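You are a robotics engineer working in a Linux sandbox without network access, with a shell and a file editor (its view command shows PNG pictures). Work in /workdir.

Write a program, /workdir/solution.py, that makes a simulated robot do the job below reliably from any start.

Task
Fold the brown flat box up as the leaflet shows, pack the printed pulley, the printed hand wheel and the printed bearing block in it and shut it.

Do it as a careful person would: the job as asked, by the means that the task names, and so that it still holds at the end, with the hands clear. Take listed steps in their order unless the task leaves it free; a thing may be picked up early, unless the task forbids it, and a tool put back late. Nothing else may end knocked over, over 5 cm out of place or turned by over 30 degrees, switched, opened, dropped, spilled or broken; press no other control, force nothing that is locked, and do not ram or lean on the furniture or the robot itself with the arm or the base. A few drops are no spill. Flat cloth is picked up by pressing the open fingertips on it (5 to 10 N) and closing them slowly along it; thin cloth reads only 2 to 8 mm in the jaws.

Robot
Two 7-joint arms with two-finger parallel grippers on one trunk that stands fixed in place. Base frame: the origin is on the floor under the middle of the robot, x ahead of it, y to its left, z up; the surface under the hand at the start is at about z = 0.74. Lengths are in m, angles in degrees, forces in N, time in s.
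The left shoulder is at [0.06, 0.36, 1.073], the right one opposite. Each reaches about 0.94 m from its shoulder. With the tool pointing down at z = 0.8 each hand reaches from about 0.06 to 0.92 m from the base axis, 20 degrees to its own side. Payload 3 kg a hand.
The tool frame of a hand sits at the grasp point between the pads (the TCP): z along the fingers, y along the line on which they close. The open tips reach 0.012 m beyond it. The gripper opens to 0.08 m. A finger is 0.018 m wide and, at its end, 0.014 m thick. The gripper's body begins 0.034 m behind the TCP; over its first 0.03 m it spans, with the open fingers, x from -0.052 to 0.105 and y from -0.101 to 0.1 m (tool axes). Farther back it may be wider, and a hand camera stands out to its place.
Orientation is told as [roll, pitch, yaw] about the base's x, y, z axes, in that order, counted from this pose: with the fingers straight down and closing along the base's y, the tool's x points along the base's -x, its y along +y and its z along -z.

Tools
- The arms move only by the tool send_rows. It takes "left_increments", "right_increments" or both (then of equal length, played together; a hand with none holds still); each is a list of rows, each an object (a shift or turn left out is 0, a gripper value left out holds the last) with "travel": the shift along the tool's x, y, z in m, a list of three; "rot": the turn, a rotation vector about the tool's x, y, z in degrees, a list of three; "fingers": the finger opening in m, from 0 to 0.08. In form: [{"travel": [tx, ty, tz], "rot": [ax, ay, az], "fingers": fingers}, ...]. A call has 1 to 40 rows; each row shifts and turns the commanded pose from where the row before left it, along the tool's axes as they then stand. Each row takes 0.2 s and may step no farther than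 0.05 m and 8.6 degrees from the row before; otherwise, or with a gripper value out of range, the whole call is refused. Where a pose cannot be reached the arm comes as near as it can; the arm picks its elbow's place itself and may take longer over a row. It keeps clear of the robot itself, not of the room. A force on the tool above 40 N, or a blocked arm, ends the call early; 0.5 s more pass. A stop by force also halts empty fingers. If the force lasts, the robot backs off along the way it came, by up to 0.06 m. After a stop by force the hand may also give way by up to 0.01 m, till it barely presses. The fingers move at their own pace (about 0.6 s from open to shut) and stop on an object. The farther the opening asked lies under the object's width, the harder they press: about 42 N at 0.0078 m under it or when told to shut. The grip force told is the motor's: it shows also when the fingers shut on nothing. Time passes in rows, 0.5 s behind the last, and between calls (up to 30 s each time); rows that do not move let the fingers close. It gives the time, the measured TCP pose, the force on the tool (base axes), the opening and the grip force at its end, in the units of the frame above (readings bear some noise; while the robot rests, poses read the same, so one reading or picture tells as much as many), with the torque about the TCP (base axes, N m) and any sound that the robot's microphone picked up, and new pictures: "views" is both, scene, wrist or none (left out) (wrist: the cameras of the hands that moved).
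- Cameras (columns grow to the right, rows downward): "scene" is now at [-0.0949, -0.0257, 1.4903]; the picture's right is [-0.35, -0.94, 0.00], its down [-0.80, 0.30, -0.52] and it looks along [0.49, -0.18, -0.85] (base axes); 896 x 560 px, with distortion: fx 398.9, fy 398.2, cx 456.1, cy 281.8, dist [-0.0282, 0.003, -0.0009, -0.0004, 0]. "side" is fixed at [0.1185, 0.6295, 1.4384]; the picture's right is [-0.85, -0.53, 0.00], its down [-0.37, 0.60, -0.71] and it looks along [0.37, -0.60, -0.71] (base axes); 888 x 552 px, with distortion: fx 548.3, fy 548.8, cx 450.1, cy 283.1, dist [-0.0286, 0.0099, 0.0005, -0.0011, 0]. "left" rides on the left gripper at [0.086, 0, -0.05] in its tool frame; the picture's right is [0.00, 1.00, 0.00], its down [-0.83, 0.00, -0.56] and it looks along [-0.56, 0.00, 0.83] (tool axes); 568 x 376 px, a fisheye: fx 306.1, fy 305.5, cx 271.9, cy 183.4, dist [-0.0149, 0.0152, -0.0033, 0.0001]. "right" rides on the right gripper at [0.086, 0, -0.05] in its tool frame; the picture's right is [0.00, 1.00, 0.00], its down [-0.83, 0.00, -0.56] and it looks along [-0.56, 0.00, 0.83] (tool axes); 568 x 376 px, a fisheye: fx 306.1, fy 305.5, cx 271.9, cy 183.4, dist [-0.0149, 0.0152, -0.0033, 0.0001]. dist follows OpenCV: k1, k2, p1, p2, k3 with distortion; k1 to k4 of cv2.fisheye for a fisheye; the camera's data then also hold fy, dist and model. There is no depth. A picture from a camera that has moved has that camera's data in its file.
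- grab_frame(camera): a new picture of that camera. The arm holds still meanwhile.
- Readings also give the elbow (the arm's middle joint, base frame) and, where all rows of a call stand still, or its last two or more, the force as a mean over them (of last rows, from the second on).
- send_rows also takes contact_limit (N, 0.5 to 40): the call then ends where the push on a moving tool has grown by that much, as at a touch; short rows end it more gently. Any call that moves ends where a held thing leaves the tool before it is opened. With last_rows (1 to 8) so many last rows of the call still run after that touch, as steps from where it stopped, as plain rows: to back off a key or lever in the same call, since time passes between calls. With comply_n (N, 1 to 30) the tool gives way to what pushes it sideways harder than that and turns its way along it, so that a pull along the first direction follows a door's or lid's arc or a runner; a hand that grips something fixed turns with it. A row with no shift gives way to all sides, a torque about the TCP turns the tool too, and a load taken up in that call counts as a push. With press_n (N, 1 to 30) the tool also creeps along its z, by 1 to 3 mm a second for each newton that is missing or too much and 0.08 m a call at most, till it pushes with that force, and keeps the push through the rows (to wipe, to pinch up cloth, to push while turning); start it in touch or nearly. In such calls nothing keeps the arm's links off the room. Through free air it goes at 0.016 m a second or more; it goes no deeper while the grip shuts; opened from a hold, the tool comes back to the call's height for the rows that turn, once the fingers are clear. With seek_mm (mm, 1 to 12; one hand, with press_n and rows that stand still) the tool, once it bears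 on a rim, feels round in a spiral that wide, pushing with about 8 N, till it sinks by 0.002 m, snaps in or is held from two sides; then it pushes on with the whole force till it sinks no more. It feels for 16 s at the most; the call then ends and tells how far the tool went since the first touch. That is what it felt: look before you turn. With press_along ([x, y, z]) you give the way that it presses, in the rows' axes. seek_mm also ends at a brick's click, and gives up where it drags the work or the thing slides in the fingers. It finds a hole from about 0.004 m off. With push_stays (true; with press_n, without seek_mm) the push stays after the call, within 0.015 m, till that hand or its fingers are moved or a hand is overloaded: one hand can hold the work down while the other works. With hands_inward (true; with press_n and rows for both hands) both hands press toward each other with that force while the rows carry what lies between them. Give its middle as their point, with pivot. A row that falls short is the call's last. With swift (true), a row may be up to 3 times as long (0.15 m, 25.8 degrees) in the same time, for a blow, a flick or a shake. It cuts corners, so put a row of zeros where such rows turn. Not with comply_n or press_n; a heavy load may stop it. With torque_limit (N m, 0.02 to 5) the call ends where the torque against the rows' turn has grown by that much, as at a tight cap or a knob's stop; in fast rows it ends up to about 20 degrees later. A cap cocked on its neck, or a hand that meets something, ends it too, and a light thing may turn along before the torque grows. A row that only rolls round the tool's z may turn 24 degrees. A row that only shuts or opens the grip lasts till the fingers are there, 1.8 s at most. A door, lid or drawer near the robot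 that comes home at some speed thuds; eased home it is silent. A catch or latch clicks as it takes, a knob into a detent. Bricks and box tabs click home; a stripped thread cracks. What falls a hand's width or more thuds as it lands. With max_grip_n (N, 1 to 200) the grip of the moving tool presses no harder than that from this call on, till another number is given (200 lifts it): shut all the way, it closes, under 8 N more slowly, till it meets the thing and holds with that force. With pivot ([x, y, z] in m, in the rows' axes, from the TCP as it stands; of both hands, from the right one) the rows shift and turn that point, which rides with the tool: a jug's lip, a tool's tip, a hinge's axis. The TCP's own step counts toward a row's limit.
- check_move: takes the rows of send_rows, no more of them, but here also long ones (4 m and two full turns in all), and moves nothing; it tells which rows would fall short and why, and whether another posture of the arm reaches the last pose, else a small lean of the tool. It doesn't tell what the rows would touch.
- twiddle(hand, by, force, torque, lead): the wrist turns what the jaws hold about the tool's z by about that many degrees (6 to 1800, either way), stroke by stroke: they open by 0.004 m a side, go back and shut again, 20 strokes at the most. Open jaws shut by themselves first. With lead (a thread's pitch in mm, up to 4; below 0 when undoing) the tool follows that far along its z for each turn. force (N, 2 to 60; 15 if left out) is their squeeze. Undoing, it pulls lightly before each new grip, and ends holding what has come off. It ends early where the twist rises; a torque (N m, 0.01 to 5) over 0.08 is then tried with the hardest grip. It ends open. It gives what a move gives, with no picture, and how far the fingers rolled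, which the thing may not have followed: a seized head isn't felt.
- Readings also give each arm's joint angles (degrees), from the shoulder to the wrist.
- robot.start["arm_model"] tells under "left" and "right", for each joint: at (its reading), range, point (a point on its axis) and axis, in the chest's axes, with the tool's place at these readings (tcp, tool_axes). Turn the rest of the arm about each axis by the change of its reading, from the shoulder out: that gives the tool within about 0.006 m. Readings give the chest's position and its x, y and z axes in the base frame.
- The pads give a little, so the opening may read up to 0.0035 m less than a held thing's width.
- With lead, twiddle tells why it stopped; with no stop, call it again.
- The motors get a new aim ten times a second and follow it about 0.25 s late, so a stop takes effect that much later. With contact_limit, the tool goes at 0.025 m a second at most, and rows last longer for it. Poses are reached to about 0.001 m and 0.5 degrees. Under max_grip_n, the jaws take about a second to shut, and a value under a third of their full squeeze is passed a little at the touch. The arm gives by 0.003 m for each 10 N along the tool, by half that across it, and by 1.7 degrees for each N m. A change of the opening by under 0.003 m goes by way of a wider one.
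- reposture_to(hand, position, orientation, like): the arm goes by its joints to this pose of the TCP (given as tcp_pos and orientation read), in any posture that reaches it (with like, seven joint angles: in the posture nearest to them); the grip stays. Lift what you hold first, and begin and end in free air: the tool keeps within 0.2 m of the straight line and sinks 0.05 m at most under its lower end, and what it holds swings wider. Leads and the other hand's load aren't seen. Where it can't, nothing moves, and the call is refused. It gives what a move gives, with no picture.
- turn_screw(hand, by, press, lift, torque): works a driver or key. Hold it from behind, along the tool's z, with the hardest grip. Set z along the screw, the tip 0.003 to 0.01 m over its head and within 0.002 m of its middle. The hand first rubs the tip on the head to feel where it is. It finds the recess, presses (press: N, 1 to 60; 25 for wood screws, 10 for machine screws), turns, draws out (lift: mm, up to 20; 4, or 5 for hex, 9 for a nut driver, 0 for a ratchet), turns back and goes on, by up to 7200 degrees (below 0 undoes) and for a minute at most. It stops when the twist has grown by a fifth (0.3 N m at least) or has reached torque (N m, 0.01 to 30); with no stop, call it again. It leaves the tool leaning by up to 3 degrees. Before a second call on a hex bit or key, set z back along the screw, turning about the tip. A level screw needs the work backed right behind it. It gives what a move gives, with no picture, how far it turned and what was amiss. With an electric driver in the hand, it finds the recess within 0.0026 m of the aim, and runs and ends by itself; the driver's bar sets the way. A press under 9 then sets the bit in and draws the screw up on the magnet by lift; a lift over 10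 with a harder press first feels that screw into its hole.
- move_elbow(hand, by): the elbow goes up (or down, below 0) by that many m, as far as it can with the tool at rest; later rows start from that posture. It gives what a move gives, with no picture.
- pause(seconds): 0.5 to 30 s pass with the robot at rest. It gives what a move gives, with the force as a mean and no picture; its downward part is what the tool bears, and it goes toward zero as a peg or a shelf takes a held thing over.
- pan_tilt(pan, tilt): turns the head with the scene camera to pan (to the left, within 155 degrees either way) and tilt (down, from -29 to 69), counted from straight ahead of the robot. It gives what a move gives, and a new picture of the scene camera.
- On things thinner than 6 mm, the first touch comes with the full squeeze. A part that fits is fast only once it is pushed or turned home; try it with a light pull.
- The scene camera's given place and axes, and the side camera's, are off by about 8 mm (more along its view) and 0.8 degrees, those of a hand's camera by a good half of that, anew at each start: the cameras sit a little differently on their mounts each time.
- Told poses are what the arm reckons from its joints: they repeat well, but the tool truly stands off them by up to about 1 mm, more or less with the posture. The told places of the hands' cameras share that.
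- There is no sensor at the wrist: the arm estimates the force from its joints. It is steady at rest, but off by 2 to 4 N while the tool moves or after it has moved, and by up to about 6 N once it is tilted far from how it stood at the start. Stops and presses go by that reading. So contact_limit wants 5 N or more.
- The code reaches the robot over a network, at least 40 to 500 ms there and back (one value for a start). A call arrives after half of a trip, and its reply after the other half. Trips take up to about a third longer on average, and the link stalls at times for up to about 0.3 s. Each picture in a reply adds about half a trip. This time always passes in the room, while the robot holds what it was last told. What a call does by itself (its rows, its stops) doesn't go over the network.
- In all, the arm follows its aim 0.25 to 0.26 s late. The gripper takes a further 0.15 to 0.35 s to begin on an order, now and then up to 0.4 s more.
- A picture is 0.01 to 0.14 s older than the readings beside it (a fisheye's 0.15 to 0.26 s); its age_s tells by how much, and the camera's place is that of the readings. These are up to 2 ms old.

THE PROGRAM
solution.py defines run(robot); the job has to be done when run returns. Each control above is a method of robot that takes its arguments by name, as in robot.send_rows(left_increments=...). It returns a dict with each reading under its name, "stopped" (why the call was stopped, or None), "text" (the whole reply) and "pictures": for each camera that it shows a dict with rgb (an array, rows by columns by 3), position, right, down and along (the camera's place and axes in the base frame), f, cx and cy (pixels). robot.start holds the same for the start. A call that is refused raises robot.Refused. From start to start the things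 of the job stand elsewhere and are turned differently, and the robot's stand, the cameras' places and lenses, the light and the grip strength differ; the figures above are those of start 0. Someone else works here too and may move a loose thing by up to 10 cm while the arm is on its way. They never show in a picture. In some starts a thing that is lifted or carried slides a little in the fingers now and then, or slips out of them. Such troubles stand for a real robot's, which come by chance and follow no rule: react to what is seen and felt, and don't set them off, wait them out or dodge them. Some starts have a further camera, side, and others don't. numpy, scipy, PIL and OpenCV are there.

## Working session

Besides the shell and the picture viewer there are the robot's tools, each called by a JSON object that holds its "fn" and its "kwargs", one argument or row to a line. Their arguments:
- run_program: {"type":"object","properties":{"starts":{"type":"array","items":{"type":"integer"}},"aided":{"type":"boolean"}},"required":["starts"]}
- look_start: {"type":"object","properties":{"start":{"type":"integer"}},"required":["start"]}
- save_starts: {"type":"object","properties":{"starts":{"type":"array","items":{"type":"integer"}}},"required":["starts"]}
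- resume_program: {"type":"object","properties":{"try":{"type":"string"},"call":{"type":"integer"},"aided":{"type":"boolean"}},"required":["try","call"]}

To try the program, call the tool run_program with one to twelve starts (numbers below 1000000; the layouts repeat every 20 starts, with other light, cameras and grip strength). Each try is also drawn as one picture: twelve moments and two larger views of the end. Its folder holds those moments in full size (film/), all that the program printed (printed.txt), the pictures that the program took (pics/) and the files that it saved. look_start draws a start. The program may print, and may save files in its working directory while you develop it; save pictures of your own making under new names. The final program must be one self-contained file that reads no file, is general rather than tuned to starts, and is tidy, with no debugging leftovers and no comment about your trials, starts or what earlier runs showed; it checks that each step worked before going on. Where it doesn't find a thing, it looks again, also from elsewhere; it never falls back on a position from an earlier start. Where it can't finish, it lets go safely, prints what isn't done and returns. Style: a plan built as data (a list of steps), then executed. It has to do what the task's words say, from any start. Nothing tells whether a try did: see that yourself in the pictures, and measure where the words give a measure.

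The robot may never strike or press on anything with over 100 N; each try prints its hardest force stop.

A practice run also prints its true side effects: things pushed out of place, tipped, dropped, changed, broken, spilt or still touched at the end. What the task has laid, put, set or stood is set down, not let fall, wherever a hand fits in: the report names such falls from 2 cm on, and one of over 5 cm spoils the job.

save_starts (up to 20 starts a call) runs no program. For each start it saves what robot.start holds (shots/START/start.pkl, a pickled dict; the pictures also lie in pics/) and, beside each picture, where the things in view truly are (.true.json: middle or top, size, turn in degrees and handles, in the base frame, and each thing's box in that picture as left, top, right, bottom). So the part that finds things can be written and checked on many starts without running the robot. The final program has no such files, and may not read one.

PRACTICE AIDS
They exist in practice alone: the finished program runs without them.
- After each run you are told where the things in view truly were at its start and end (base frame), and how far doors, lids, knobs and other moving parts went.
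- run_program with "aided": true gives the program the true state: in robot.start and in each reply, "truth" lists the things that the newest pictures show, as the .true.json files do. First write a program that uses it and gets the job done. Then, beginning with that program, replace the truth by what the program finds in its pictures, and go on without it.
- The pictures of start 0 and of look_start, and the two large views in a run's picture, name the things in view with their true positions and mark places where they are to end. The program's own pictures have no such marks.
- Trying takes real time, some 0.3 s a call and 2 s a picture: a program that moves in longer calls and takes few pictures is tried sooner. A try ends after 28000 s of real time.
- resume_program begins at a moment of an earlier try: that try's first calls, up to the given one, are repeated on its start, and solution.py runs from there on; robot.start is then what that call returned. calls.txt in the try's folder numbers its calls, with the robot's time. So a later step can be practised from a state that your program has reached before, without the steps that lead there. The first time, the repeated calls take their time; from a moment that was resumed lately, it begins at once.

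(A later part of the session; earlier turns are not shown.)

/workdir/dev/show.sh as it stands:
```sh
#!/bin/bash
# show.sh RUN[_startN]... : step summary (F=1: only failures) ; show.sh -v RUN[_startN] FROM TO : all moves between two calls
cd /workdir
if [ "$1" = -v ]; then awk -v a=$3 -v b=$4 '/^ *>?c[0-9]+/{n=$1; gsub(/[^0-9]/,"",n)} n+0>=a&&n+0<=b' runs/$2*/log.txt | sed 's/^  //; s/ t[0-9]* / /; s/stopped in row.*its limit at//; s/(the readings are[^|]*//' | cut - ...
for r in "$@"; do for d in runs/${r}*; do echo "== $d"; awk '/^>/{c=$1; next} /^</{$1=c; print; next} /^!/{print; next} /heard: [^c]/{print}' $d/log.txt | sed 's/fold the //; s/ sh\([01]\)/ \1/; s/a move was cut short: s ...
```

```bash
cd /workdir; cat dev/vision.py; cat dev/dbg.py
```

```text
# ---------------------------------------------------------------- the box
# Its own frame: the origin is the middle of its floor, y points to the lid's end, x away from the robot.

CARD = 0.003
WALL = 0.0525                               # height of the creases on top of the walls
SIDE_X, SIDE_Y, SIDE_L = 0.0866, 0.0883, 0.0514
END_Y, LID_Y, ROLL_Y = 0.0916, 0.1426, 0.1495
FRONT_L = 0.107                             # front wall, wall top and inner wall in a row
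WING_X, WING_L = 0.082, 0.043
FLAP_Y, FLAP_L = 0.3157, 0.0423
ACROSS, ALONG = {'near': -1, 'far': 1}, {'front': -1, 'back': 1}


def strip(half, y0, y1, half1=None):
    return [(-half, y0), (half, y0), (half1 or half, y1), (-(half1 or half), y1)]


def panel_table():
    """Name -> (parent, a point of the crease, outward direction, outline), all in the flat blank."""
    inner = [(0.0838, -ROLL_Y), (0.0812, -0.1988), (0.064, -0.1988), (0.063, -0.202), (0.031, -0.202), (0.030, -0.1988)]
    panels = {'floor': (None, None, None, strip(SIDE_X, -END_Y, END_Y)),
              'front': ('floor', (0, -END_Y), (0, -1), strip(0.084, -END_Y, -LID_Y)),
              'top': ('front', (0, -LID_Y), (0, -1), strip(0.084, -LID_Y, -ROLL_Y)),
              'inner': ('top', (0, -ROLL_Y), (0, -1), inner + [(-x, y) for x, y in inner[::-1]]),
              'back': ('floor', (0, END_Y), (0, 1), strip(0.084, END_Y, LID_Y)),
              'lid': ('back', (0, LID_Y), (0, 1), strip(0.083, LID_Y, FLAP_Y)),
              'flap': ('lid', (0, FLAP_Y), (0, 1), strip(0.0776, FLAP_Y, 0.3587, 0.0656))}
    side = [(SIDE_X, -SIDE_Y), (SIDE_X + SIDE_L, -SIDE_Y), (SIDE_X + SIDE_L, SIDE_Y), (SIDE_X, SIDE_Y)]
    wing = [(WING_X, 0.148), (0.0915, 0.152), (0.101, 0.1587), (0.110, 0.169), (0.1178, 0.1817), (WING_X + WING_L, 0.199),
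            (WING_X + WING_L, 0.293), (WING_X, 0.309)]
    for where, sx in ACROSS.items():
        panels[where + ' side'] = ('floor', (sx * SIDE_X, 0), (sx, 0), [(sx * x, y) for x, y in side])
        panels[where + ' wing'] = ('lid', (sx * WING_X, 0), (sx, 0), [(sx * x, y) for x, y in wing])
        for end, sy in ALONG.items():
            tip = 0.1476 - 0.0009 * sy
            ear = [(0.0895, SIDE_Y), (0.136, SIDE_Y), (0.136, 0.128), (0.126, tip), (0.0895, tip)]
            panels[f'{where} {end} ear'] = (where + ' side', (0, sy * SIDE_Y), (0, sy), [(sx * x, sy * y) for x, y in ear])
    return panels


PANELS = panel_table()


def along_outline(outline, gap=0.004):
    """Points on the two faces of a panel along its outline."""
    corners = np.array(outline + outline[:1], float)
    flat = np.vstack([np.linspace(a, b, max(1, round(np.linalg.norm(b - a) / gap)), endpoint=False)
                      for a, b in zip(corners, corners[1:])])
    return np.stack([np.c_[flat, np.full(len(flat), z)] for z in (0, CARD)])


RIMS = {name: along_outline(panel[3]) for name, panel in PANELS.items()}


def folded(box, angles):
    """The outlines of all panels in the base frame: name -> [face, point, xyz]."""
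    places, rims = {None: (Rotation.from_euler('z', box.yaw, degrees=True).as_matrix(), np.r_[box.xy, TABLE_Z])}, {}
    for name, (parent, crease, outward, _) in PANELS.items():
        R, t = places[parent]
        if angles.get(name):
            Q = Rotation.from_rotvec(np.array([outward[1], -outward[0], 0]) * angles[name], degrees=True).as_matrix()
            pivot = np.r_[crease, CARD / 2]
            R, t = R @ Q, t + R @ (pivot - Q @ pivot)
        places[name] = R, t
        rims[name] = RIMS[name] @ R.T + t
    return rims


# ---------------------------------------------------------------- pictures

MOUNT_SPREAD = {'scene': np.r_[0.008, 0.008, 0.014, np.radians([0.8] * 3)],
                'right': np.r_[[0.005] * 3, np.radians([0.5] * 3)]}


class Picture:
    """A picture with its camera. Colours are told against the table's, which takes the light's cast out."""

    def __init__(self, camera, data, mounts, around):
        self.camera, self.data, self.mounts = camera, data, mounts
        self.shape = data['rgb'].shape[:2]
        light = np.log(cv2.GaussianBlur(data['rgb'].astype(np.float32), (0, 0), 0.6) + 4)
        self.colour = np.dstack([light[..., 0] - light[..., 2], light[..., 1] - light[..., 2], light[..., 1]])
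        near = self.flatten(self.colour, Grid(np.add(around, -0.3), np.add(around, 0.3), 0.006)).reshape(-1, 3)
        near = near[np.isfinite(near[:, 0])]
        if len(near) < 200:
            raise Trouble('the table is out of view')
        table = near[near[:, 0] < np.percentile(near[:, 0], 25)]
        for _ in range(3):
            table = near[(np.abs(near - np.median(table, axis=0)) < [0.07, 0.05, 0.4]).all(axis=1)]
        self.colour -= np.median(table, axis=0)

    def project(self, points, mount=None):
        data, mount = self.data, self.mounts[self.camera] if mount is None else mount
        seen = (points - data['position']) @ np.array([data['right'], data['down'], data['along']]).T
        x, y, z = np.moveaxis((seen - mount[:3]) @ Rotation.from_rotvec(mount[3:]).as_matrix(), -1, 0)
        k = data['dist']
        if data['model'] == 'fisheye':
            r = np.hypot(x, y) + 1e-9
            t = np.minimum(np.arctan2(r, z), 1.5)
            scale = t * np.polyval([k[3], k[2], k[1], k[0], 1], t * t) / r
            u, v = x * scale, y * scale
        else:
            a, b = x / np.maximum(z, 0.05), y / np.maximum(z, 0.05)
            r2 = np.minimum(a * a + b * b, 4)
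            scale = np.polyval([k[4], k[1], k[0], 1], r2)
            u = a * scale + 2 * k[2] * a * b + k[3] * (r2 + 2 * a * a)
            v = b * scale + k[2] * (r2 + 2 * b * b) + 2 * k[3] * a * b
        return np.stack([data['f'] * u + data['cx'], data['fy'] * v + data['cy']], axis=-1)

    @staticmethod
    def sample(layer, pixels, outside=np.nan):
        pixels = pixels.astype(np.float32)
        return cv2.remap(layer, pixels[..., 0], pixels[..., 1], cv2.INTER_LINEAR, borderValue=(outside,) * 3)

    def flatten(self, layer, grid, z=0.0):
        """A layer of the picture as seen from straight above, on a level at this height."""
        return self.sample(layer, self.project(np.dstack([grid.xy, np.full(grid.xy.shape[:2], TABLE_Z + z)])))

    def cardness(self):
        """From -1 on the table to 1 on card; 0 on what is too gaudy for either."""
        warm, green = self.colour[..., 0], self.colour[..., 1]
        return np.clip(warm / 0.15 - 2.3, -1, 1) * (np.abs(green - 0.6 * warm) < 0.2) * (warm < 1.3)

    def card(self):
        warm, green = self.colour[..., 0], self.colour[..., 1]
        return ((np.abs(warm - 0.62) < 0.2) & (np.abs(green - 0.6 * warm) < 0.1)).astype(np.uint8)

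    def bare(self):
        warm, green, bright = np.moveaxis(cv2.GaussianBlur(self.colour, (0, 0), 1), -1, 0)
        return ((np.abs(warm) < 0.075) & (np.abs(green) < 0.06) & (np.abs(bright + 0.25) < 0.7)).astype(np.float32)

    def shade(self, part):
        """The pixels that have a part's colour."""
        warm, green = self.colour[..., 0], self.colour[..., 1]
        return {'teal': (warm < -0.2) & (green > -0.05), 'red': (warm - 1.65 * green > 0.42) & (green < 0.3),
                'yellow': (green > 0.62) & (warm > 0.8)}[part.colour].astype(np.float32)

    def cover(self, rims):
        """Where the panels hide the table."""
        mask = np.zeros(self.shape, np.uint8)
        for rim in rims.values():
            faces = np.round(self.project(rim) * 16).astype(np.int32)
            for outline in (faces[0], faces[1], faces.mean(axis=0).astype(np.int32)):
                cv2.fillPoly(mask, [outline], 1, shift=4)
        return mask.astype(np.float32)

    def edges(self, rims, search):
        """Measures the edge of the card wherever the model has one against the table.

        Gives the model's points (as indices), the outward directions, the measured places along these, and how
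        many points were tried."""
        points = np.concatenate(list(rims.values()), axis=1)
        ahead = np.concatenate([np.roll(rim, -1, axis=1) for rim in rims.values()], axis=1)
        faces = self.project(points)
        tangent = self.project(ahead[0]) - faces[0]
        length = np.linalg.norm(tangent, axis=1)
        index = np.tile(np.flatnonzero(length > 0.6), 2)
        tangent = tangent[index] / length[index, None]
        normal = tangent[:, ::-1] * [1, -1] * np.repeat([1, -1], len(index) // 2)[:, None]
        face = (((faces[1] - faces[0])[index] * normal).sum(axis=1) > 0).astype(int)
        pixel = faces[face, index]
        beyond = pixel[:, None] + normal[:, None] * np.array([1.8, 3.5, 6])[:, None]
        free = (self.sample(self.cover(rims), beyond, 1) < 0.25).all(axis=1)
        index, face, pixel, normal, tangent = (a[free] for a in (index, face, pixel, normal, tangent))
        if not len(index):
            return (face, index), normal, np.zeros(0), 0
        distance = np.linalg.norm(points[0].mean(axis=0) - self.data['position'])
        reach = max(2, round(search * self.data['f'] / distance))
        steps = np.arange(-2 * reach - 7, 2 * reach + 8) / 2
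        line = pixel[:, None] + normal[:, None] * steps[:, None]
        warm = np.mean([self.sample(self.colour[..., 0], line + tangent[:, None] * s) for s in (-1, 0, 1)], axis=0)
        windows = np.lib.stride_tricks.sliding_window_view(np.clip(np.nan_to_num(warm, nan=0.3), -0.1, 0.65), 15, axis=1)
        inside, outside = windows[..., :4].mean(axis=2), windows[..., -4:].mean(axis=2)
        best = (windows[..., :7].mean(axis=2) - windows[..., -7:].mean(axis=2)).argmax(axis=1)
        rows = np.arange(len(best))
        inside, outside, window = inside[rows, best], outside[rows, best], windows[rows, best]
        share = (window[:, 3:-3] - outside[:, None]) / np.maximum(inside - outside, 0.1)[:, None]
        offset = steps[best + 7] + (share.sum(axis=1) - 4.5) / 2
        good = (inside > 0.4) & (outside < 0.16) & (np.abs(offset) < reach + 1)
        return (face[good], index[good]), normal[good], ((pixel * normal).sum(axis=1) + offset)[good], len(good)


class Grid:
    """Squares on the table: rows run along x, columns along y."""

    def __init__(self, low, high, size):
        self.size = size
        self.x, self.y = (np.arange(a, b, size) for a, b in zip(low, high))
        self.xy = np.stack(np.meshgrid(self.x, self.y, indexing='ij'), axis=-1)

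    def read(self, layer, xy):
        """A layer's values at these places."""
        index = np.round((np.asarray(xy) - self.xy[0, 0]) / self.size).astype(int)
        return layer[tuple(np.moveaxis(np.clip(index, 0, np.array(layer.shape) - 1), -1, 0))]


def search_box(picture, angles):
    """Where on the whole table the box's shape covers the most card."""
    grid = Grid((-0.2, -0.8), (1.3, 1.0), 0.006)
    card = np.nan_to_num(picture.flatten(picture.cardness(), grid))
    half, best = 64, (-np.inf, None)
    for yaw in range(-180, 180, 4):
        shape = np.zeros((2 * half + 1,) * 2, np.uint8)
        for rim in folded(Frame(0, 0, yaw), angles).values():
            cv2.fillPoly(shape, [np.round(rim[0, :, 1::-1] / grid.size + half).astype(np.int32)], 1)
        weights = 2.0 * shape - cv2.dilate(shape, np.ones((7, 7), np.uint8))
        _, score, _, (column, row) = cv2.minMaxLoc(cv2.matchTemplate(card, weights.astype(np.float32), cv2.TM_CCORR))
        if score > best[0]:
            best = score, Frame(*grid.xy[row + half, column + half], yaw)
    return best[1]


def best_shape(pictures, box, angles, shapes):
    """Of these sets of angles, the one with which the box covers the most card and the least table; in doubt the first."""
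    cards = [picture.cardness() for picture in pictures]

    def score(rank):
        rims = folded(box, {**angles, **shapes[rank]})
        return sum((picture.cover(rims) * card).sum() for picture, card in zip(pictures, cards)) - 5 * rank

    return shapes[max(range(len(shapes)), key=score)]


def fit_box(pictures, box, angles, loose, calibrate=False, searches=(0.02, 0.012, 0.006, 0.003, 0.003)):
    """Fits the box's place and the angles in `loose` (name -> spread) to the edges of the card.

    With `calibrate` it also corrects the cameras' mounts. Gives the place, the angles and the share of the
    outline that was found where the fit has it."""
    cameras = sorted({picture.camera for picture in pictures}) if calibrate else []
    mounts = pictures[0].mounts
    values = np.concatenate([box.xy, [box.yaw], [angles.get(name, 0) for name in loose]] + [mounts[c] for c in cameras])
    prior = np.r_[values[:3 + len(loose)], np.zeros(6 * len(cameras))]
    spread = np.concatenate([[0.05, 0.05, 10], list(loose.values())] + [MOUNT_SPREAD[c] for c in cameras])

    def unpack(v):
        return Frame(*v[:3]), {**angles, **dict(zip(loose, v[3:]))}, {**mounts, **dict(zip(cameras, v[3 + len(loose):].reshape(-1, 6)))}

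    def misfit(v):
        place, bent, mount = unpack(v)
        points = np.concatenate(list(folded(place, bent).values()), axis=1)
        return np.concatenate([(picture.project(points[index], mount[picture.camera]) * normal).sum(axis=1) - edge
                               for picture, (index, normal, edge, _) in zip(pictures, found)])

    for search in searches:
        found = [picture.edges(folded(*unpack(values)[:2]), search) for picture in pictures]
        errors = misfit(values)
        slopes = np.stack([(misfit(values + 0.01 * step) - errors) / 0.01 for step in np.diag(spread)], axis=1)
        change = np.zeros(len(values))
        for scale in (4, 2, 1):
            weights = 0.3 / (1 + ((errors + slopes @ change) / (scale * (0.3 + 100 * search))) ** 2)
            change = -np.linalg.solve(slopes.T * weights @ slopes + np.eye(len(values)),
                                      slopes.T * weights @ errors + (values - prior) / spread)
        values = values + change * spread
        mounts.update(unpack(values)[2])
    share = (np.abs(misfit(values)) < 1.2).sum() / max(1, sum(f[3] for f in found))
    return *unpack(values)[:2], share


# ---------------------------------------------------------------- the table and the parts

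Part = namedtuple('Part', 'colour length width place')
PARTS = {'pulley': Part('teal', 0.048, 0.048, (-0.04, 0.026)),
         'hand wheel': Part('red', 0.05, 0.05, (0.04, 0.026)),
         'bearing block': Part('yellow', 0.064, 0.036, (0.0, -0.028))}
PART_H = 0.02
ROOM = Grid((-0.05, -0.7), (1.15, 0.9), 0.004)


def patches(mask):
    """The convex outlines of the patches in a mask."""
    mask = cv2.morphologyEx((mask > 0.5).astype(np.uint8), cv2.MORPH_CLOSE, np.ones((3, 3), np.uint8))
    return [cv2.convexHull(c) for c in cv2.findContours(mask, cv2.RETR_EXTERNAL, cv2.CHAIN_APPROX_SIMPLE)[0]]


def find_part(picture, part, grid, where=None):
    """A part's place, with x along its length: its outline is what its colour covers both at its foot and at its top."""
    shade, levels = picture.shade(part), []
    for z in (0.002, PART_H):
        level = np.zeros(grid.xy.shape[:2], np.uint8)
        for outline in patches(picture.flatten(shade, grid, z)):
            cv2.fillConvexPoly(level, outline, 1)
        levels.append(level)
    best, found = 0.8, None
    for outline in patches(levels[0] & levels[1]):
        corners = cv2.boxPoints(cv2.minAreaRect(outline))[:, ::-1] * grid.size + grid.xy[0, 0]
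        short, long = sorted((corners[1] - corners[0], corners[2] - corners[1]), key=np.linalg.norm)
        sizes = np.linalg.norm([long, short], axis=1) + grid.size
        misfit, middle = np.abs(np.log(sizes / (part.length, part.width))).max(), corners.mean(axis=0)
        if misfit < best and (where is None or ROOM.read(where, middle)):
            best, found = misfit, Frame(*middle, np.degrees(np.arctan2(long[1], long[0])))
    return found


class Table:
    """What the scene camera shows: the parts, and the table top as far as nothing but they and the box lie on it."""

    def __init__(self, scene, box, angles):
        hidden = cv2.dilate(scene.cover(folded(box, angles)), np.ones((9, 9), np.uint8))
        top = (scene.flatten(np.maximum(scene.bare(), hidden), ROOM) > 0.5).astype(np.uint8)
        labels = cv2.connectedComponents(cv2.morphologyEx(top, cv2.MORPH_OPEN, np.ones((3, 3), np.uint8)))[1]
        top = (labels == ROOM.read(labels, box.xy)).astype(np.uint8)
        near = cv2.dilate(top, np.ones((19, 19), np.uint8))
        places = {name: find_part(scene, part, ROOM, near) for name, part in PARTS.items()}
        self.parts = {name: place for name, place in places.items() if place}
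        for name in self.parts:
            blot = cv2.dilate(scene.shade(PARTS[name]), np.ones((11, 11), np.uint8))
            top |= (scene.flatten(blot, ROOM) > 0.5) & (np.linalg.norm(ROOM.xy - self.parts[name].xy, axis=2) < 0.07)
        self.top = cv2.morphologyEx(top, cv2.MORPH_CLOSE, np.ones((5, 5), np.uint8))

    def gap(self, points, but):
        """How near these points come to any part but one."""
        gaps = [np.linalg.norm(points - place.xy, axis=-1).min() - np.hypot(*outline_of(PARTS[name]).T).max()
                for name, place in self.parts.items() if name != but]
        return min(gaps + [1.0])


def outline_of(part):
    a = np.arange(0, 360, 30)
    disc = np.c_[cosd(a), sind(a)]
    return (disc if part.length == part.width else np.clip(2 * disc, -1, 1)) * (part.length / 2, part.width / 2)

# ---- development add-on
import pickle, json, sys
LOG=open('log.txt','a'); ST=open('state.jsonl','a'); TXT=open('text.txt','a')
def log(*a): print(*a,file=LOG,flush=True)
def f4(v): return '['+' '.join('%.1f'%(x*1000) for x in v)+']'
def f1(v): return '['+' '.join('%.0f'%x for x in v)+']'
SHORT={'right side':'Rs','left side':'Ls','right back ear':'Rbe','left back ear':'Lbe','right front ear':'Rfe','left front ear':'Lfe','front wall':'fw','wall top':'top','inner wall':'in','back wall':'bw','lid':'lid','lid flap':'flap','right lid wing':'Rw','left lid wing':'Lw'}
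MINE={'far side':'Rs','near side':'Ls','far back ear':'Rbe','near back ear':'Lbe','far front ear':'Rfe','near front ear':'Lfe','front':'fw','top':'top','inner':'in','back':'bw','lid':'lid','flap':'flap','far wing':'Rw','near wing':'Lw'}
class Truth:
    def __init__(s): s.ang={}; s.things={}; s.shown={}; s.n=0; s.calls=0; s.job=None; s.part=None; s.pics=[]; s.share=0
    def take(s,r):
        for t in r.get('truth') or []:
            n=t['name']; s.things[n]=t
            if n.startswith('brown flat box ') and 'now' in t: s.ang[SHORT[n[15:]]]=t['now']
    def news(s,fr):
        A=dict(s.ang)
        if 'brown flat box' in s.things:
            b=s.things['brown flat box']; A['box']='%s y%.0f t%s'%(f1(np.r_[fr.local(b['centre'][:2]),b['centre'][2]-.741]*1000),b['yaw']-fr.yaw,b['tilt'])
        if s.part in s.things: t=s.things[s.part]; A['part']='%s t%s'%(f1(np.r_[fr.local(t['centre'][:2]),t['centre'][2]-.74]*1000),t['tilt'])
        out=[]
        for k,v in sorted(A.items()):
            o=s.shown.get(k,0.0)
            if (v!=o) if isinstance(v,str) else abs(v-o)>0.7: out.append('%s=%s'%(k,v if isinstance(v,str) else '%.0f'%v)); s.shown[k]=v
        return ' '.join(out)
T=Truth()
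class Spy:
    def __init__(s,r):
        global STATE
        s._r=r; s.start=r.start; s.Refused=r.Refused; T.take(r.start)
        if r.start['clock']>1: _,T.calls,STATE=min(STATES,key=lambda x:abs(x[0]-r.start['clock'])); log('resumed',T.calls,r.start['clock'])
    def __getattr__(s,k):
        f=getattr(s._r,k)
        def g(**kw):
            r=f(**kw); T.calls+=1; T.take(r); print('--',T.calls,k,'\n'+r['text'],file=TXT,flush=True)
            return r
        return g
def report(arms,fr,hands,tag=''):
    known=('clock','left_','right_','chest','head','left joints','right joints','stops so far','the force on the tool changed by as much')
    extra=[l[:130] for l in arms.last['text'].split('\n') if l and not l.startswith(known)]
    s=''
    for h in hands:
        m=fr.into(arms.measured(h)); e=m-fr.into(arms.aim[h]); F=arms.force(h); F=np.r_[F[:2]@turn2(fr.yaw),F[2]]
        s+=' %s%s e%s F%s'%(h[0].upper(),f4(m[:3]),f4(e[:3]),f1(F))+(' w%.1f'%(m[6]*1000) if m[6]>0.001 else '')+('/%.0f'%arms.last[h+'_grasp_force'] if m[6]>.001 and arms.last[h+'_grasp_force']>4 else '')+(' rot%s'%f1(e[3:6]) if abs(e[3:6]).max()>1.5 else '')
    log('  c%d t%.0f'%(T.calls,arms.last['clock']),tag+s,'STOP' if arms.last['stopped'] else '',*extra,'|',T.news(fr))
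_move=Arms.move
def move(self,ways,*a,**k):
    r=_move(self,ways,*a,**k); f=sys._getframe(1)
    while f.f_code.co_name in('go','approach','lower'): f=f.f_back
    report(self,T.job.box,ways,f.f_code.co_name); return r
Arms.move=move
_pause=Arms.pause
def pause(self,seconds):
    _pause(self,seconds)
    if seconds>1: report(self,T.job.box,[],'pause')
Arms.pause=pause
_picture=Eyes.picture
def picture(self,camera):
    p=_picture(self,camera); name='v%03d_%s'%(T.calls,camera); T.pics.append(name)
    cv2.imwrite(name+'.png',p.data['rgb'][...,::-1])
    pickle.dump(({k:v for k,v in p.data.items() if k!='rgb'},T.things,T.ang,{k:v.copy() for k,v in self.mounts.items()},[*self.box.xy,self.box.yaw],self.angles),open(name+'.pkl','wb')); return p
Eyes.picture=picture
_fit=fit_box
def fit_box(*a,**k):
    r=_fit(*a,**k); T.share=r[2]; return r
def state(job,number):
    print(json.dumps(dict(call=T.calls,number=number,box=[*job.box.xy,job.box.yaw],angles=job.angles,mounts={k:v.tolist() for k,v in job.mounts.items()},aim={k:v.tolist() for k,v in job.arms.aim.items()},clicks=job.arms.clicks,curled=job.curled)),file=ST,flush=True)
_attempt=attempt
def attempt(job,step,task):
    if task is step.action: state(job,ALL.index(step)); log('>c%d t%.0f'%(T.calls,job.arms.last['clock']),step.name,'J1',f1([job.arms.joints(h)[0] for h in HANDS])); T.pics=[]
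    T.part='printed '+task[1] if 'pack' in step.name else None
    r=_attempt(job,step,task)
    if task is step.check:
        b=T.things.get('brown flat box'); o='(%.3f %.3f %.0f)'%(*job.box.xy,job.box.yaw)
        if b: o+=' err%s %.1f'%(f1(job.box.local(b['centre'][:2])*1000),b['yaw']-job.box.yaw)
        focus=[MINE[k] for k in task[1:2] if k in MINE]
        o+=' '+' '.join('%s=%.0f/%.0f'%(MINE[k],v,T.ang.get(MINE[k],-99)) for k,v in job.angles.items() if MINE[k] in focus or abs(v-T.ang.get(MINE[k],v))>5 or not b)
        if 'pack' in step.name:
            t=T.things.get('printed '+task[1]); p=job.table.parts.get(task[1]); o+=' part %s true %s'%(p and f1(job.box.local(p.xy)*1000),t and f1(np.r_[job.box.local(t['centre'][:2]),t['centre'][2]-.74]*1000))
        log('<','ok' if r else 'FAIL',step.name,'sh%.2f'%T.share,o)
    return r
_print=print
def print(*a,**k):
    if 'file' not in k: log('!',*a)
    _print(*a,**k)
_init=Eyes.__init__
def init(self,robot):
    _init(self,robot); T.job=self
    if 'STATE' in globals():
        self.box=Frame(*STATE['box']); self.angles=STATE['angles']; self.mounts.update({k:np.array(v) for k,v in STATE['mounts'].items()})
        self.arms.clicks=STATE['clicks']; self.curled=STATE.get('curled',STATE['angles'].get('inner',0)>20)
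        if STATE['call']!=T.calls: return
        self.arms.aim={k:np.array(v) for k,v in STATE['aim'].items()}
        self.scene=self.picture('scene'); self.table=Table(self.scene,self.box,self.angles)
Eyes.__init__=init
ALL=list(PLAN); _run=run
def run(robot):
    robot=Spy(robot); PLAN[:]=ALL[globals().get('STATE',{}).get('number',0):globals().get('UNTIL',99)]
    _run(robot)
```

```bash
cd /workdir; W=220 dev/show.sh -v 053 451 490; grep -n "40 N" runs/053*/text.txt | head; grep -rh "stopped in row" runs/0[45]*/text.txt | sed 's/[0-9.]\+/N/g' | sort | uniq -c | sort -rn | head -20
```

```text
c451 rest R[76.5 -231.4 220.2] e[-1.0 0.2 0.2] F[0 2 -2]  | 
< ok fold the flap in sh0.92 (0.471 -0.070 0) err[-0 1] -0.4 Lfe=83/90 Rfe=83/90 Lbe=80/87 flap=64/64
>c451 raise the back wall and shut the lid J1 [-32 -6]
c452 raise_lid R[-1.3 -79.8 78.4] e[-1.3 1.2 0.3] F[-2 1 -1] L[-1.2 343.7 60.0] e[-1.2 -0.4 0.1] F[0 2 1] w36.1  | box=[-0 1 1] y-0 t0
c454 raise_lid R[0.5 -81.1 59.3] e[2.6 0.9 6.7] F[-1 4 16]  | box=[-0 1 1] y-0 t1
c455 raise_lid L[0.3 325.7 20.8] e[0.3 0.4 -0.5] F[-1 0 2] w36.1  | 
c456 grip_card L[0.2 326.0 21.2] e[0.2 0.7 -0.1] F[-2 1 1] w2.5/33  | 
c457 raise_lid L[0.4 151.2 234.6] e[0.4 0.0 0.2] F[-1 2 2] w2.5/33  | Rbe=87 flap=41 lid=14
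c458 pause  | 
c459 raise_lid L[1.0 296.2 121.7] e[1.0 0.4 0.1] F[-1 -0 2] w2.8/33  | box=[-0 -0 1] y-0 t0 flap=56 lid=2
c460 raise_lid L[1.0 296.3 121.7] e[1.0 0.5 0.1] F[-1 1 1] w35.7  | box=[-0 -0 0] y-0 t0
c461 raise_lid L[0.6 301.7 164.4] e[0.6 0.5 0.2] F[0 1 -0] w35.7  | 
c462 lean_lid L[0.5 337.2 52.7] e[0.5 0.0 -0.1] F[2 1 1]  | flap=62
c463 lean_lid L[0.7 214.1 172.8] e[0.7 -0.5 0.2] F[2 3 -0]  | box=[-0 -0 1] y-0 t0 flap=64 lid=8
c464 lean_lid L[1.2 131.3 157.9] e[1.2 -0.1 -0.4] F[2 1 -0] w79.8  | bw=82 lid=11
c465 lean_lid L[1.3 71.1 77.1] e[1.3 0.0 0.6] F[2 2 2] w79.8  | Lbe=90 Rbe=90 box=[-0 -0 0] y-0 t0 bw=90 lid=44
c466 lean_lid L[1.3 66.3 70.4] e[1.3 0.3 1.0] F[0 0 4] w79.8  | lid=49
c467 tuck_flap R[0.6 -82.4 59.8] e[0.0 0.0 0.0] F[-1 1 -2] w3.7 STOP  40 N | 
! raise the back wall and shut the lid: a move was cut short:  40 N 
c468 let_go L[1.1 66.6 200.3] e[-0.0 -0.1 0.3] F[1 1 0] w79.8 R[0.7 -82.4 188.8] e[0.1 0.1 -1.0] F[-2 2 -4]  | Lbe=88 Rbe=88 box=[-1 -49 0] y1 t0 bw=64 flap=65 lid=29
c469 rest L[82.9 567.4 219.6] e[-0.0 -1.5 -0.4] F[-1 1 1] R[76.5 -231.4 219.7] e[-0.4 -0.3 -0.3] F[1 1 -1]  | box=[1 -49 0] y-0 t0 bw=41
< FAIL raise the back wall and shut the lid sh0.96 (0.473 -0.121 -0) err[-0 2] 0.3 Lfe=83/90 Rfe=83/90 Lbe=80/88 lid=22/29
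>c471 raise the back wall and shut the lid J1 [-11 -10]
c472 raise_lid R[-0.5 -81.9 77.4] e[-0.5 -0.9 -0.7] F[-3 2 -3] L[-0.2 345.7 59.3] e[-0.2 1.3 -0.5] F[-0 -1 1] w36.1  | box=[-0 2 0] y0 t0 flap=65 lid=20
c474 raise_lid R[0.3 -81.0 59.0] e[2.5 0.9 6.4] F[-1 4 18]  | box=[-0 2 1] y0 t0
c475 raise_lid L[0.2 324.8 21.7] e[0.2 -0.6 0.4] F[-1 1 0] w36.1  | 
c476 grip_card L[-0.1 324.9 20.7] e[-0.1 -0.5 -0.6] F[-0 0 0]  | 
! raise the back wall and shut the lid: the jaws did not close on the card as they should
c477 let_go L[0.6 324.7 150.2] e[0.7 -0.2 -0.5] F[0 2 -0] R[-1.0 -81.5 182.2] e[-1.4 -0.5 -6.8] F[-3 1 -2]  | box=[-0 2 0] y0 t0
c478 rest L[73.4 622.4 221.0] e[0.2 0.6 1.0] F[-2 -0 -0] R[76.3 -178.8 212.7] e[-1.2 -0.6 -7.3] F[1 1 -2]  | 
< FAIL raise the back wall and shut the lid sh0.96 (0.473 -0.122 -0) err[-0 3] 0.4 Lfe=83/90 Rfe=84/90 Lbe=80/88
c482 let_go L[72.7 622.6 229.6] e[0.4 0.2 -0.1] F[0 -1 0] R[78.2 -177.5 230.1] e[0.4 0.1 0.5] F[0 0 -2]  | box=[-0 3 0] y0 t0
! Not done: raise the back wall and shut the lid
3997:stops so far: 1, the hardest at 40 N
3998:stopped in row 2 (right hand): the force on the tool passed its limit at 40 N (the readings are from after the stop); the commanded pose is now the measured one
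4022:stops so far: 1, the hardest at 40 N
4046:stops so far: 1, the hardest at 40 N
4068:stops so far: 1, the hardest at 40 N
4094:stops so far: 1, the hardest at 40 N
4119:stops so far: 1, the hardest at 40 N
4142:stops so far: 1, the hardest at 40 N
4167:stops so far: 1, the hardest at 40 N
4191:stops so far: 1, the hardest at 40 N
     13 stopped in row N (right hand): the force on the tool passed its limit at N N (the readings are from after the stop); the commanded pose is now the measured one
      2 stopped in row N (right hand): the force on the tool changed by as much as was asked; the commanded pose now lies on the row's line, as far along as the tool got
      1 stopped in row N (right hand): the held thing left the tool; the commanded pose is now the measured one
      1 stopped in row N (left hand): the force on the tool passed its limit at N N (the readings are from after the stop); the commanded pose is now the measured one
      1 -- N send_rows ['stopped', 'text', 'clock', "left joints allow a turn about the tool's z of", 'chest position', 'chest axes', 'head pan, tilt', 'stops so far', 'stopped in row N (left hand)', 'truth', 'pictures'] 
```

```bash
cd /workdir; sed -n 3950,4002p runs/053*/text.txt | cut -c1-260; for f in $(grep -l "passed its limit" runs/0[345]*/text.txt); do echo $f; grep -B3 "passed its limit" $f | grep -c "passed its limit"; done; grep -h "40 N" runs/0[45]*/log.txt | cut -c1-220 | head -40
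```

```text
chest position: [-0.0005, 0.0002, 1.0729]
chest axes: [[1.0, 0.0, 0.0004], [0.0, 1.0, -0.0001], [-0.0004, 0.0001, 1.0]]
head pan, tilt: [8.0, 52.1]
-- 466 send_rows 
clock: 825.6
left_tcp_pos: [0.4721, 0.0056, 0.8185]
left_orientation: [-47.3, 0.0, 0.5]
left_ft_force: [0.2, 0.5, 3.6]
left_ft_torque: [-0.1, -0.05, 0.0]
left_gripper_width: 0.0798
left_grasp_force: 0.1
left_joint angles: [14.5, 26.1, 21.0, 130.5, 95.9, 29.8, -57.2]
left_elbow: [0.254, 0.2791, 1.3231]
right_tcp_pos: [0.4724, -0.1585, 0.8091]
right_orientation: [0.0, -35.2, 90.4]
right_ft_force: [-1.9, 1.2, 16.6]
right_ft_torque: [-0.01, -0.16, -0.06]
right_gripper_width: 0.0
right_grasp_force: 26.0
right_joint angles: [-1.1, 18.9, 22.2, 142.3, 74.7, 27.1, -141.2]
right_elbow: [0.235, -0.332, 1.3468]
left joints allow a turn about the tool's z of: [150.0, -170.0]
chest position: [-0.0005, 0.0002, 1.0729]
chest axes: [[1.0, 0.0, 0.0003], [0.0, 1.0, -0.0001], [-0.0003, 0.0001, 1.0]]
head pan, tilt: [8.0, 52.1]
-- 467 send_rows 
clock: 826.4
left_tcp_pos: [0.4719, 0.006, 0.8186]
left_orientation: [-47.2, 0.1, 0.5]
left_ft_force: [0.5, 0.5, 2.4]
left_ft_torque: [-0.12, -0.02, -0.01]
left_gripper_width: 0.0798
left_grasp_force: 0.4
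left_joint angles: [14.5, 26.0, 21.0, 130.6, 95.8, 29.8, -57.1]
left_elbow: [0.254, 0.2791, 1.3231]
right_tcp_pos: [0.4726, -0.1589, 0.8096]
right_orientation: [0.1, -35.3, 90.3]
right_ft_force: [-1.2, 0.9, -2.1]
right_ft_torque: [-0.01, -0.2, -0.02]
right_gripper_width: 0.0037
right_grasp_force: 0.0
right_joint angles: [-1.2, 18.7, 22.2, 142.4, 74.6, 27.3, -141.0]
right_elbow: [0.2339, -0.3319, 1.3479]
right joints allow a turn about the tool's z of: [260.0, -70.0]
chest position: [-0.0002, 0.0002, 1.0729]
chest axes: [[1.0, 0.0, 0.0], [0.0, 1.0, -0.0001], [0.0, 0.0001, 1.0]]
head pan, tilt: [8.0, 52.1]
stops so far: 1, the hardest at 40 N
stopped in row 2 (right hand): the force on the tool passed its limit at 40 N (the readings are from after the stop); the commanded pose is now the measured one
-- 468 send_rows 
clock: 828.8
left_tcp_pos: [0.4719, 0.0059, 0.9485]
left_orientation: [-47.1, 0.1, 0.5]
runs/040_start2/text.txt
1
runs/044_start2/text.txt
3
runs/045_start2/text.txt
3
runs/046_start2/text.txt
1
runs/047_start2/text.txt
2
runs/048_start2/text.txt
1
runs/049_start22/text.txt
1
runs/049_start31/text.txt
1
runs/053_start25/text.txt
1
c335 t585 lid30 L[0.6 -2.9 131.6] e[0.0 0.0 0.0] F[-1 -0 2] STOP stopped in row 3 (left hand): the force on the tool passed its limit at 40 N (the readings are from after the  | box=[2 -35 0] y0 t0
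  c249 t452 let_go L[-39.3 49.0 9.7] e[0.0 0.0 0.0] F[-1 0 0] STOP stopped in row 3 (right hand): the force on the tool passed its limit at 40 N (the readings are from after the stop); the commande | box=[-1 -5 0] y-0 t0
  c269 t473 feel_rim R[1.1 -218.9 1.3] e[0.0 0.0 0.0] F[1 -4 2] w10.1 STOP stopped in row 3 (right hand): the force on the tool passed its limit at 40 N (the readings are from after the stop); the commande | Ls=77 Rs=76 
! roll the front wall over and lock it: a move was cut short: stopped in row 3 (right hand): the force on the tool passed its limit at 40 N (the readings are from after the stop); the commanded pose is now the measured o
  c290 t503 feel_rim R[0.2 -215.7 0.3] e[0.0 0.0 0.0] F[-1 -1 -1] w14.0 STOP stopped in row 4 (right hand): the force on the tool passed its limit at 40 N (the readings are from after the stop); the commande | Ls=78 Rs=7
! roll the front wall over and lock it: a move was cut short: stopped in row 4 (right hand): the force on the tool passed its limit at 40 N (the readings are from after the stop); the commanded pose is now the measured o
  c192 t350 feel_rim R[0.3 -216.9 0.3] e[0.0 0.0 0.0] F[1 0 -0] STOP stopped in row 2 (right hand): the force on the tool passed its limit at 40 N (the readings are from after the stop); the commande | box=[-0 0 0] y-0 t
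! raise the front wall: a move was cut short: stopped in row 2 (right hand): the force on the tool passed its limit at 40 N (the readings are from after the stop); the commanded pose is now the measured one
  c102 t171 sweep_panel L[69.8 67.1 24.5] e[0.0 0.0 0.0] F[4 2 2] STOP stopped in row 3 (right hand): the force on the tool passed its limit at 40 N (the readings are from after the stop); the commande | Rbe=-1 Rs=129 bo
! fold the far side up: a move was cut short: stopped in row 3 (right hand): the force on the tool passed its limit at 40 N (the readings are from after the stop); the commanded pose is now the measured one
  c315 t604 rest L[-37.3 48.7 9.2] e[0.0 0.0 0.0] F[0 1 0] STOP stopped in row 2 (right hand): the force on the tool passed its limit at 40 N (the readings are from after the stop); the commande | Lfe=82 Ls=86 Rfe=82 Rs=
! roll the front wall over and lock it: a move was cut short: stopped in row 2 (right hand): the force on the tool passed its limit at 40 N (the readings are from after the stop); the commanded pose is now the measured o
  c467 t826 tuck_flap R[0.6 -82.4 59.8] e[0.0 0.0 0.0] F[-1 1 -2] w3.7 STOP stopped in row 2 (right hand): the force on the tool passed its limit at 40 N (the readings are from after the stop); the commande | 
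! raise the back wall and shut the lid: a move was cut short: stopped in row 2 (right hand): the force on the tool passed its limit at 40 N (the readings are from after the stop); the commanded pose is now the measured o
```

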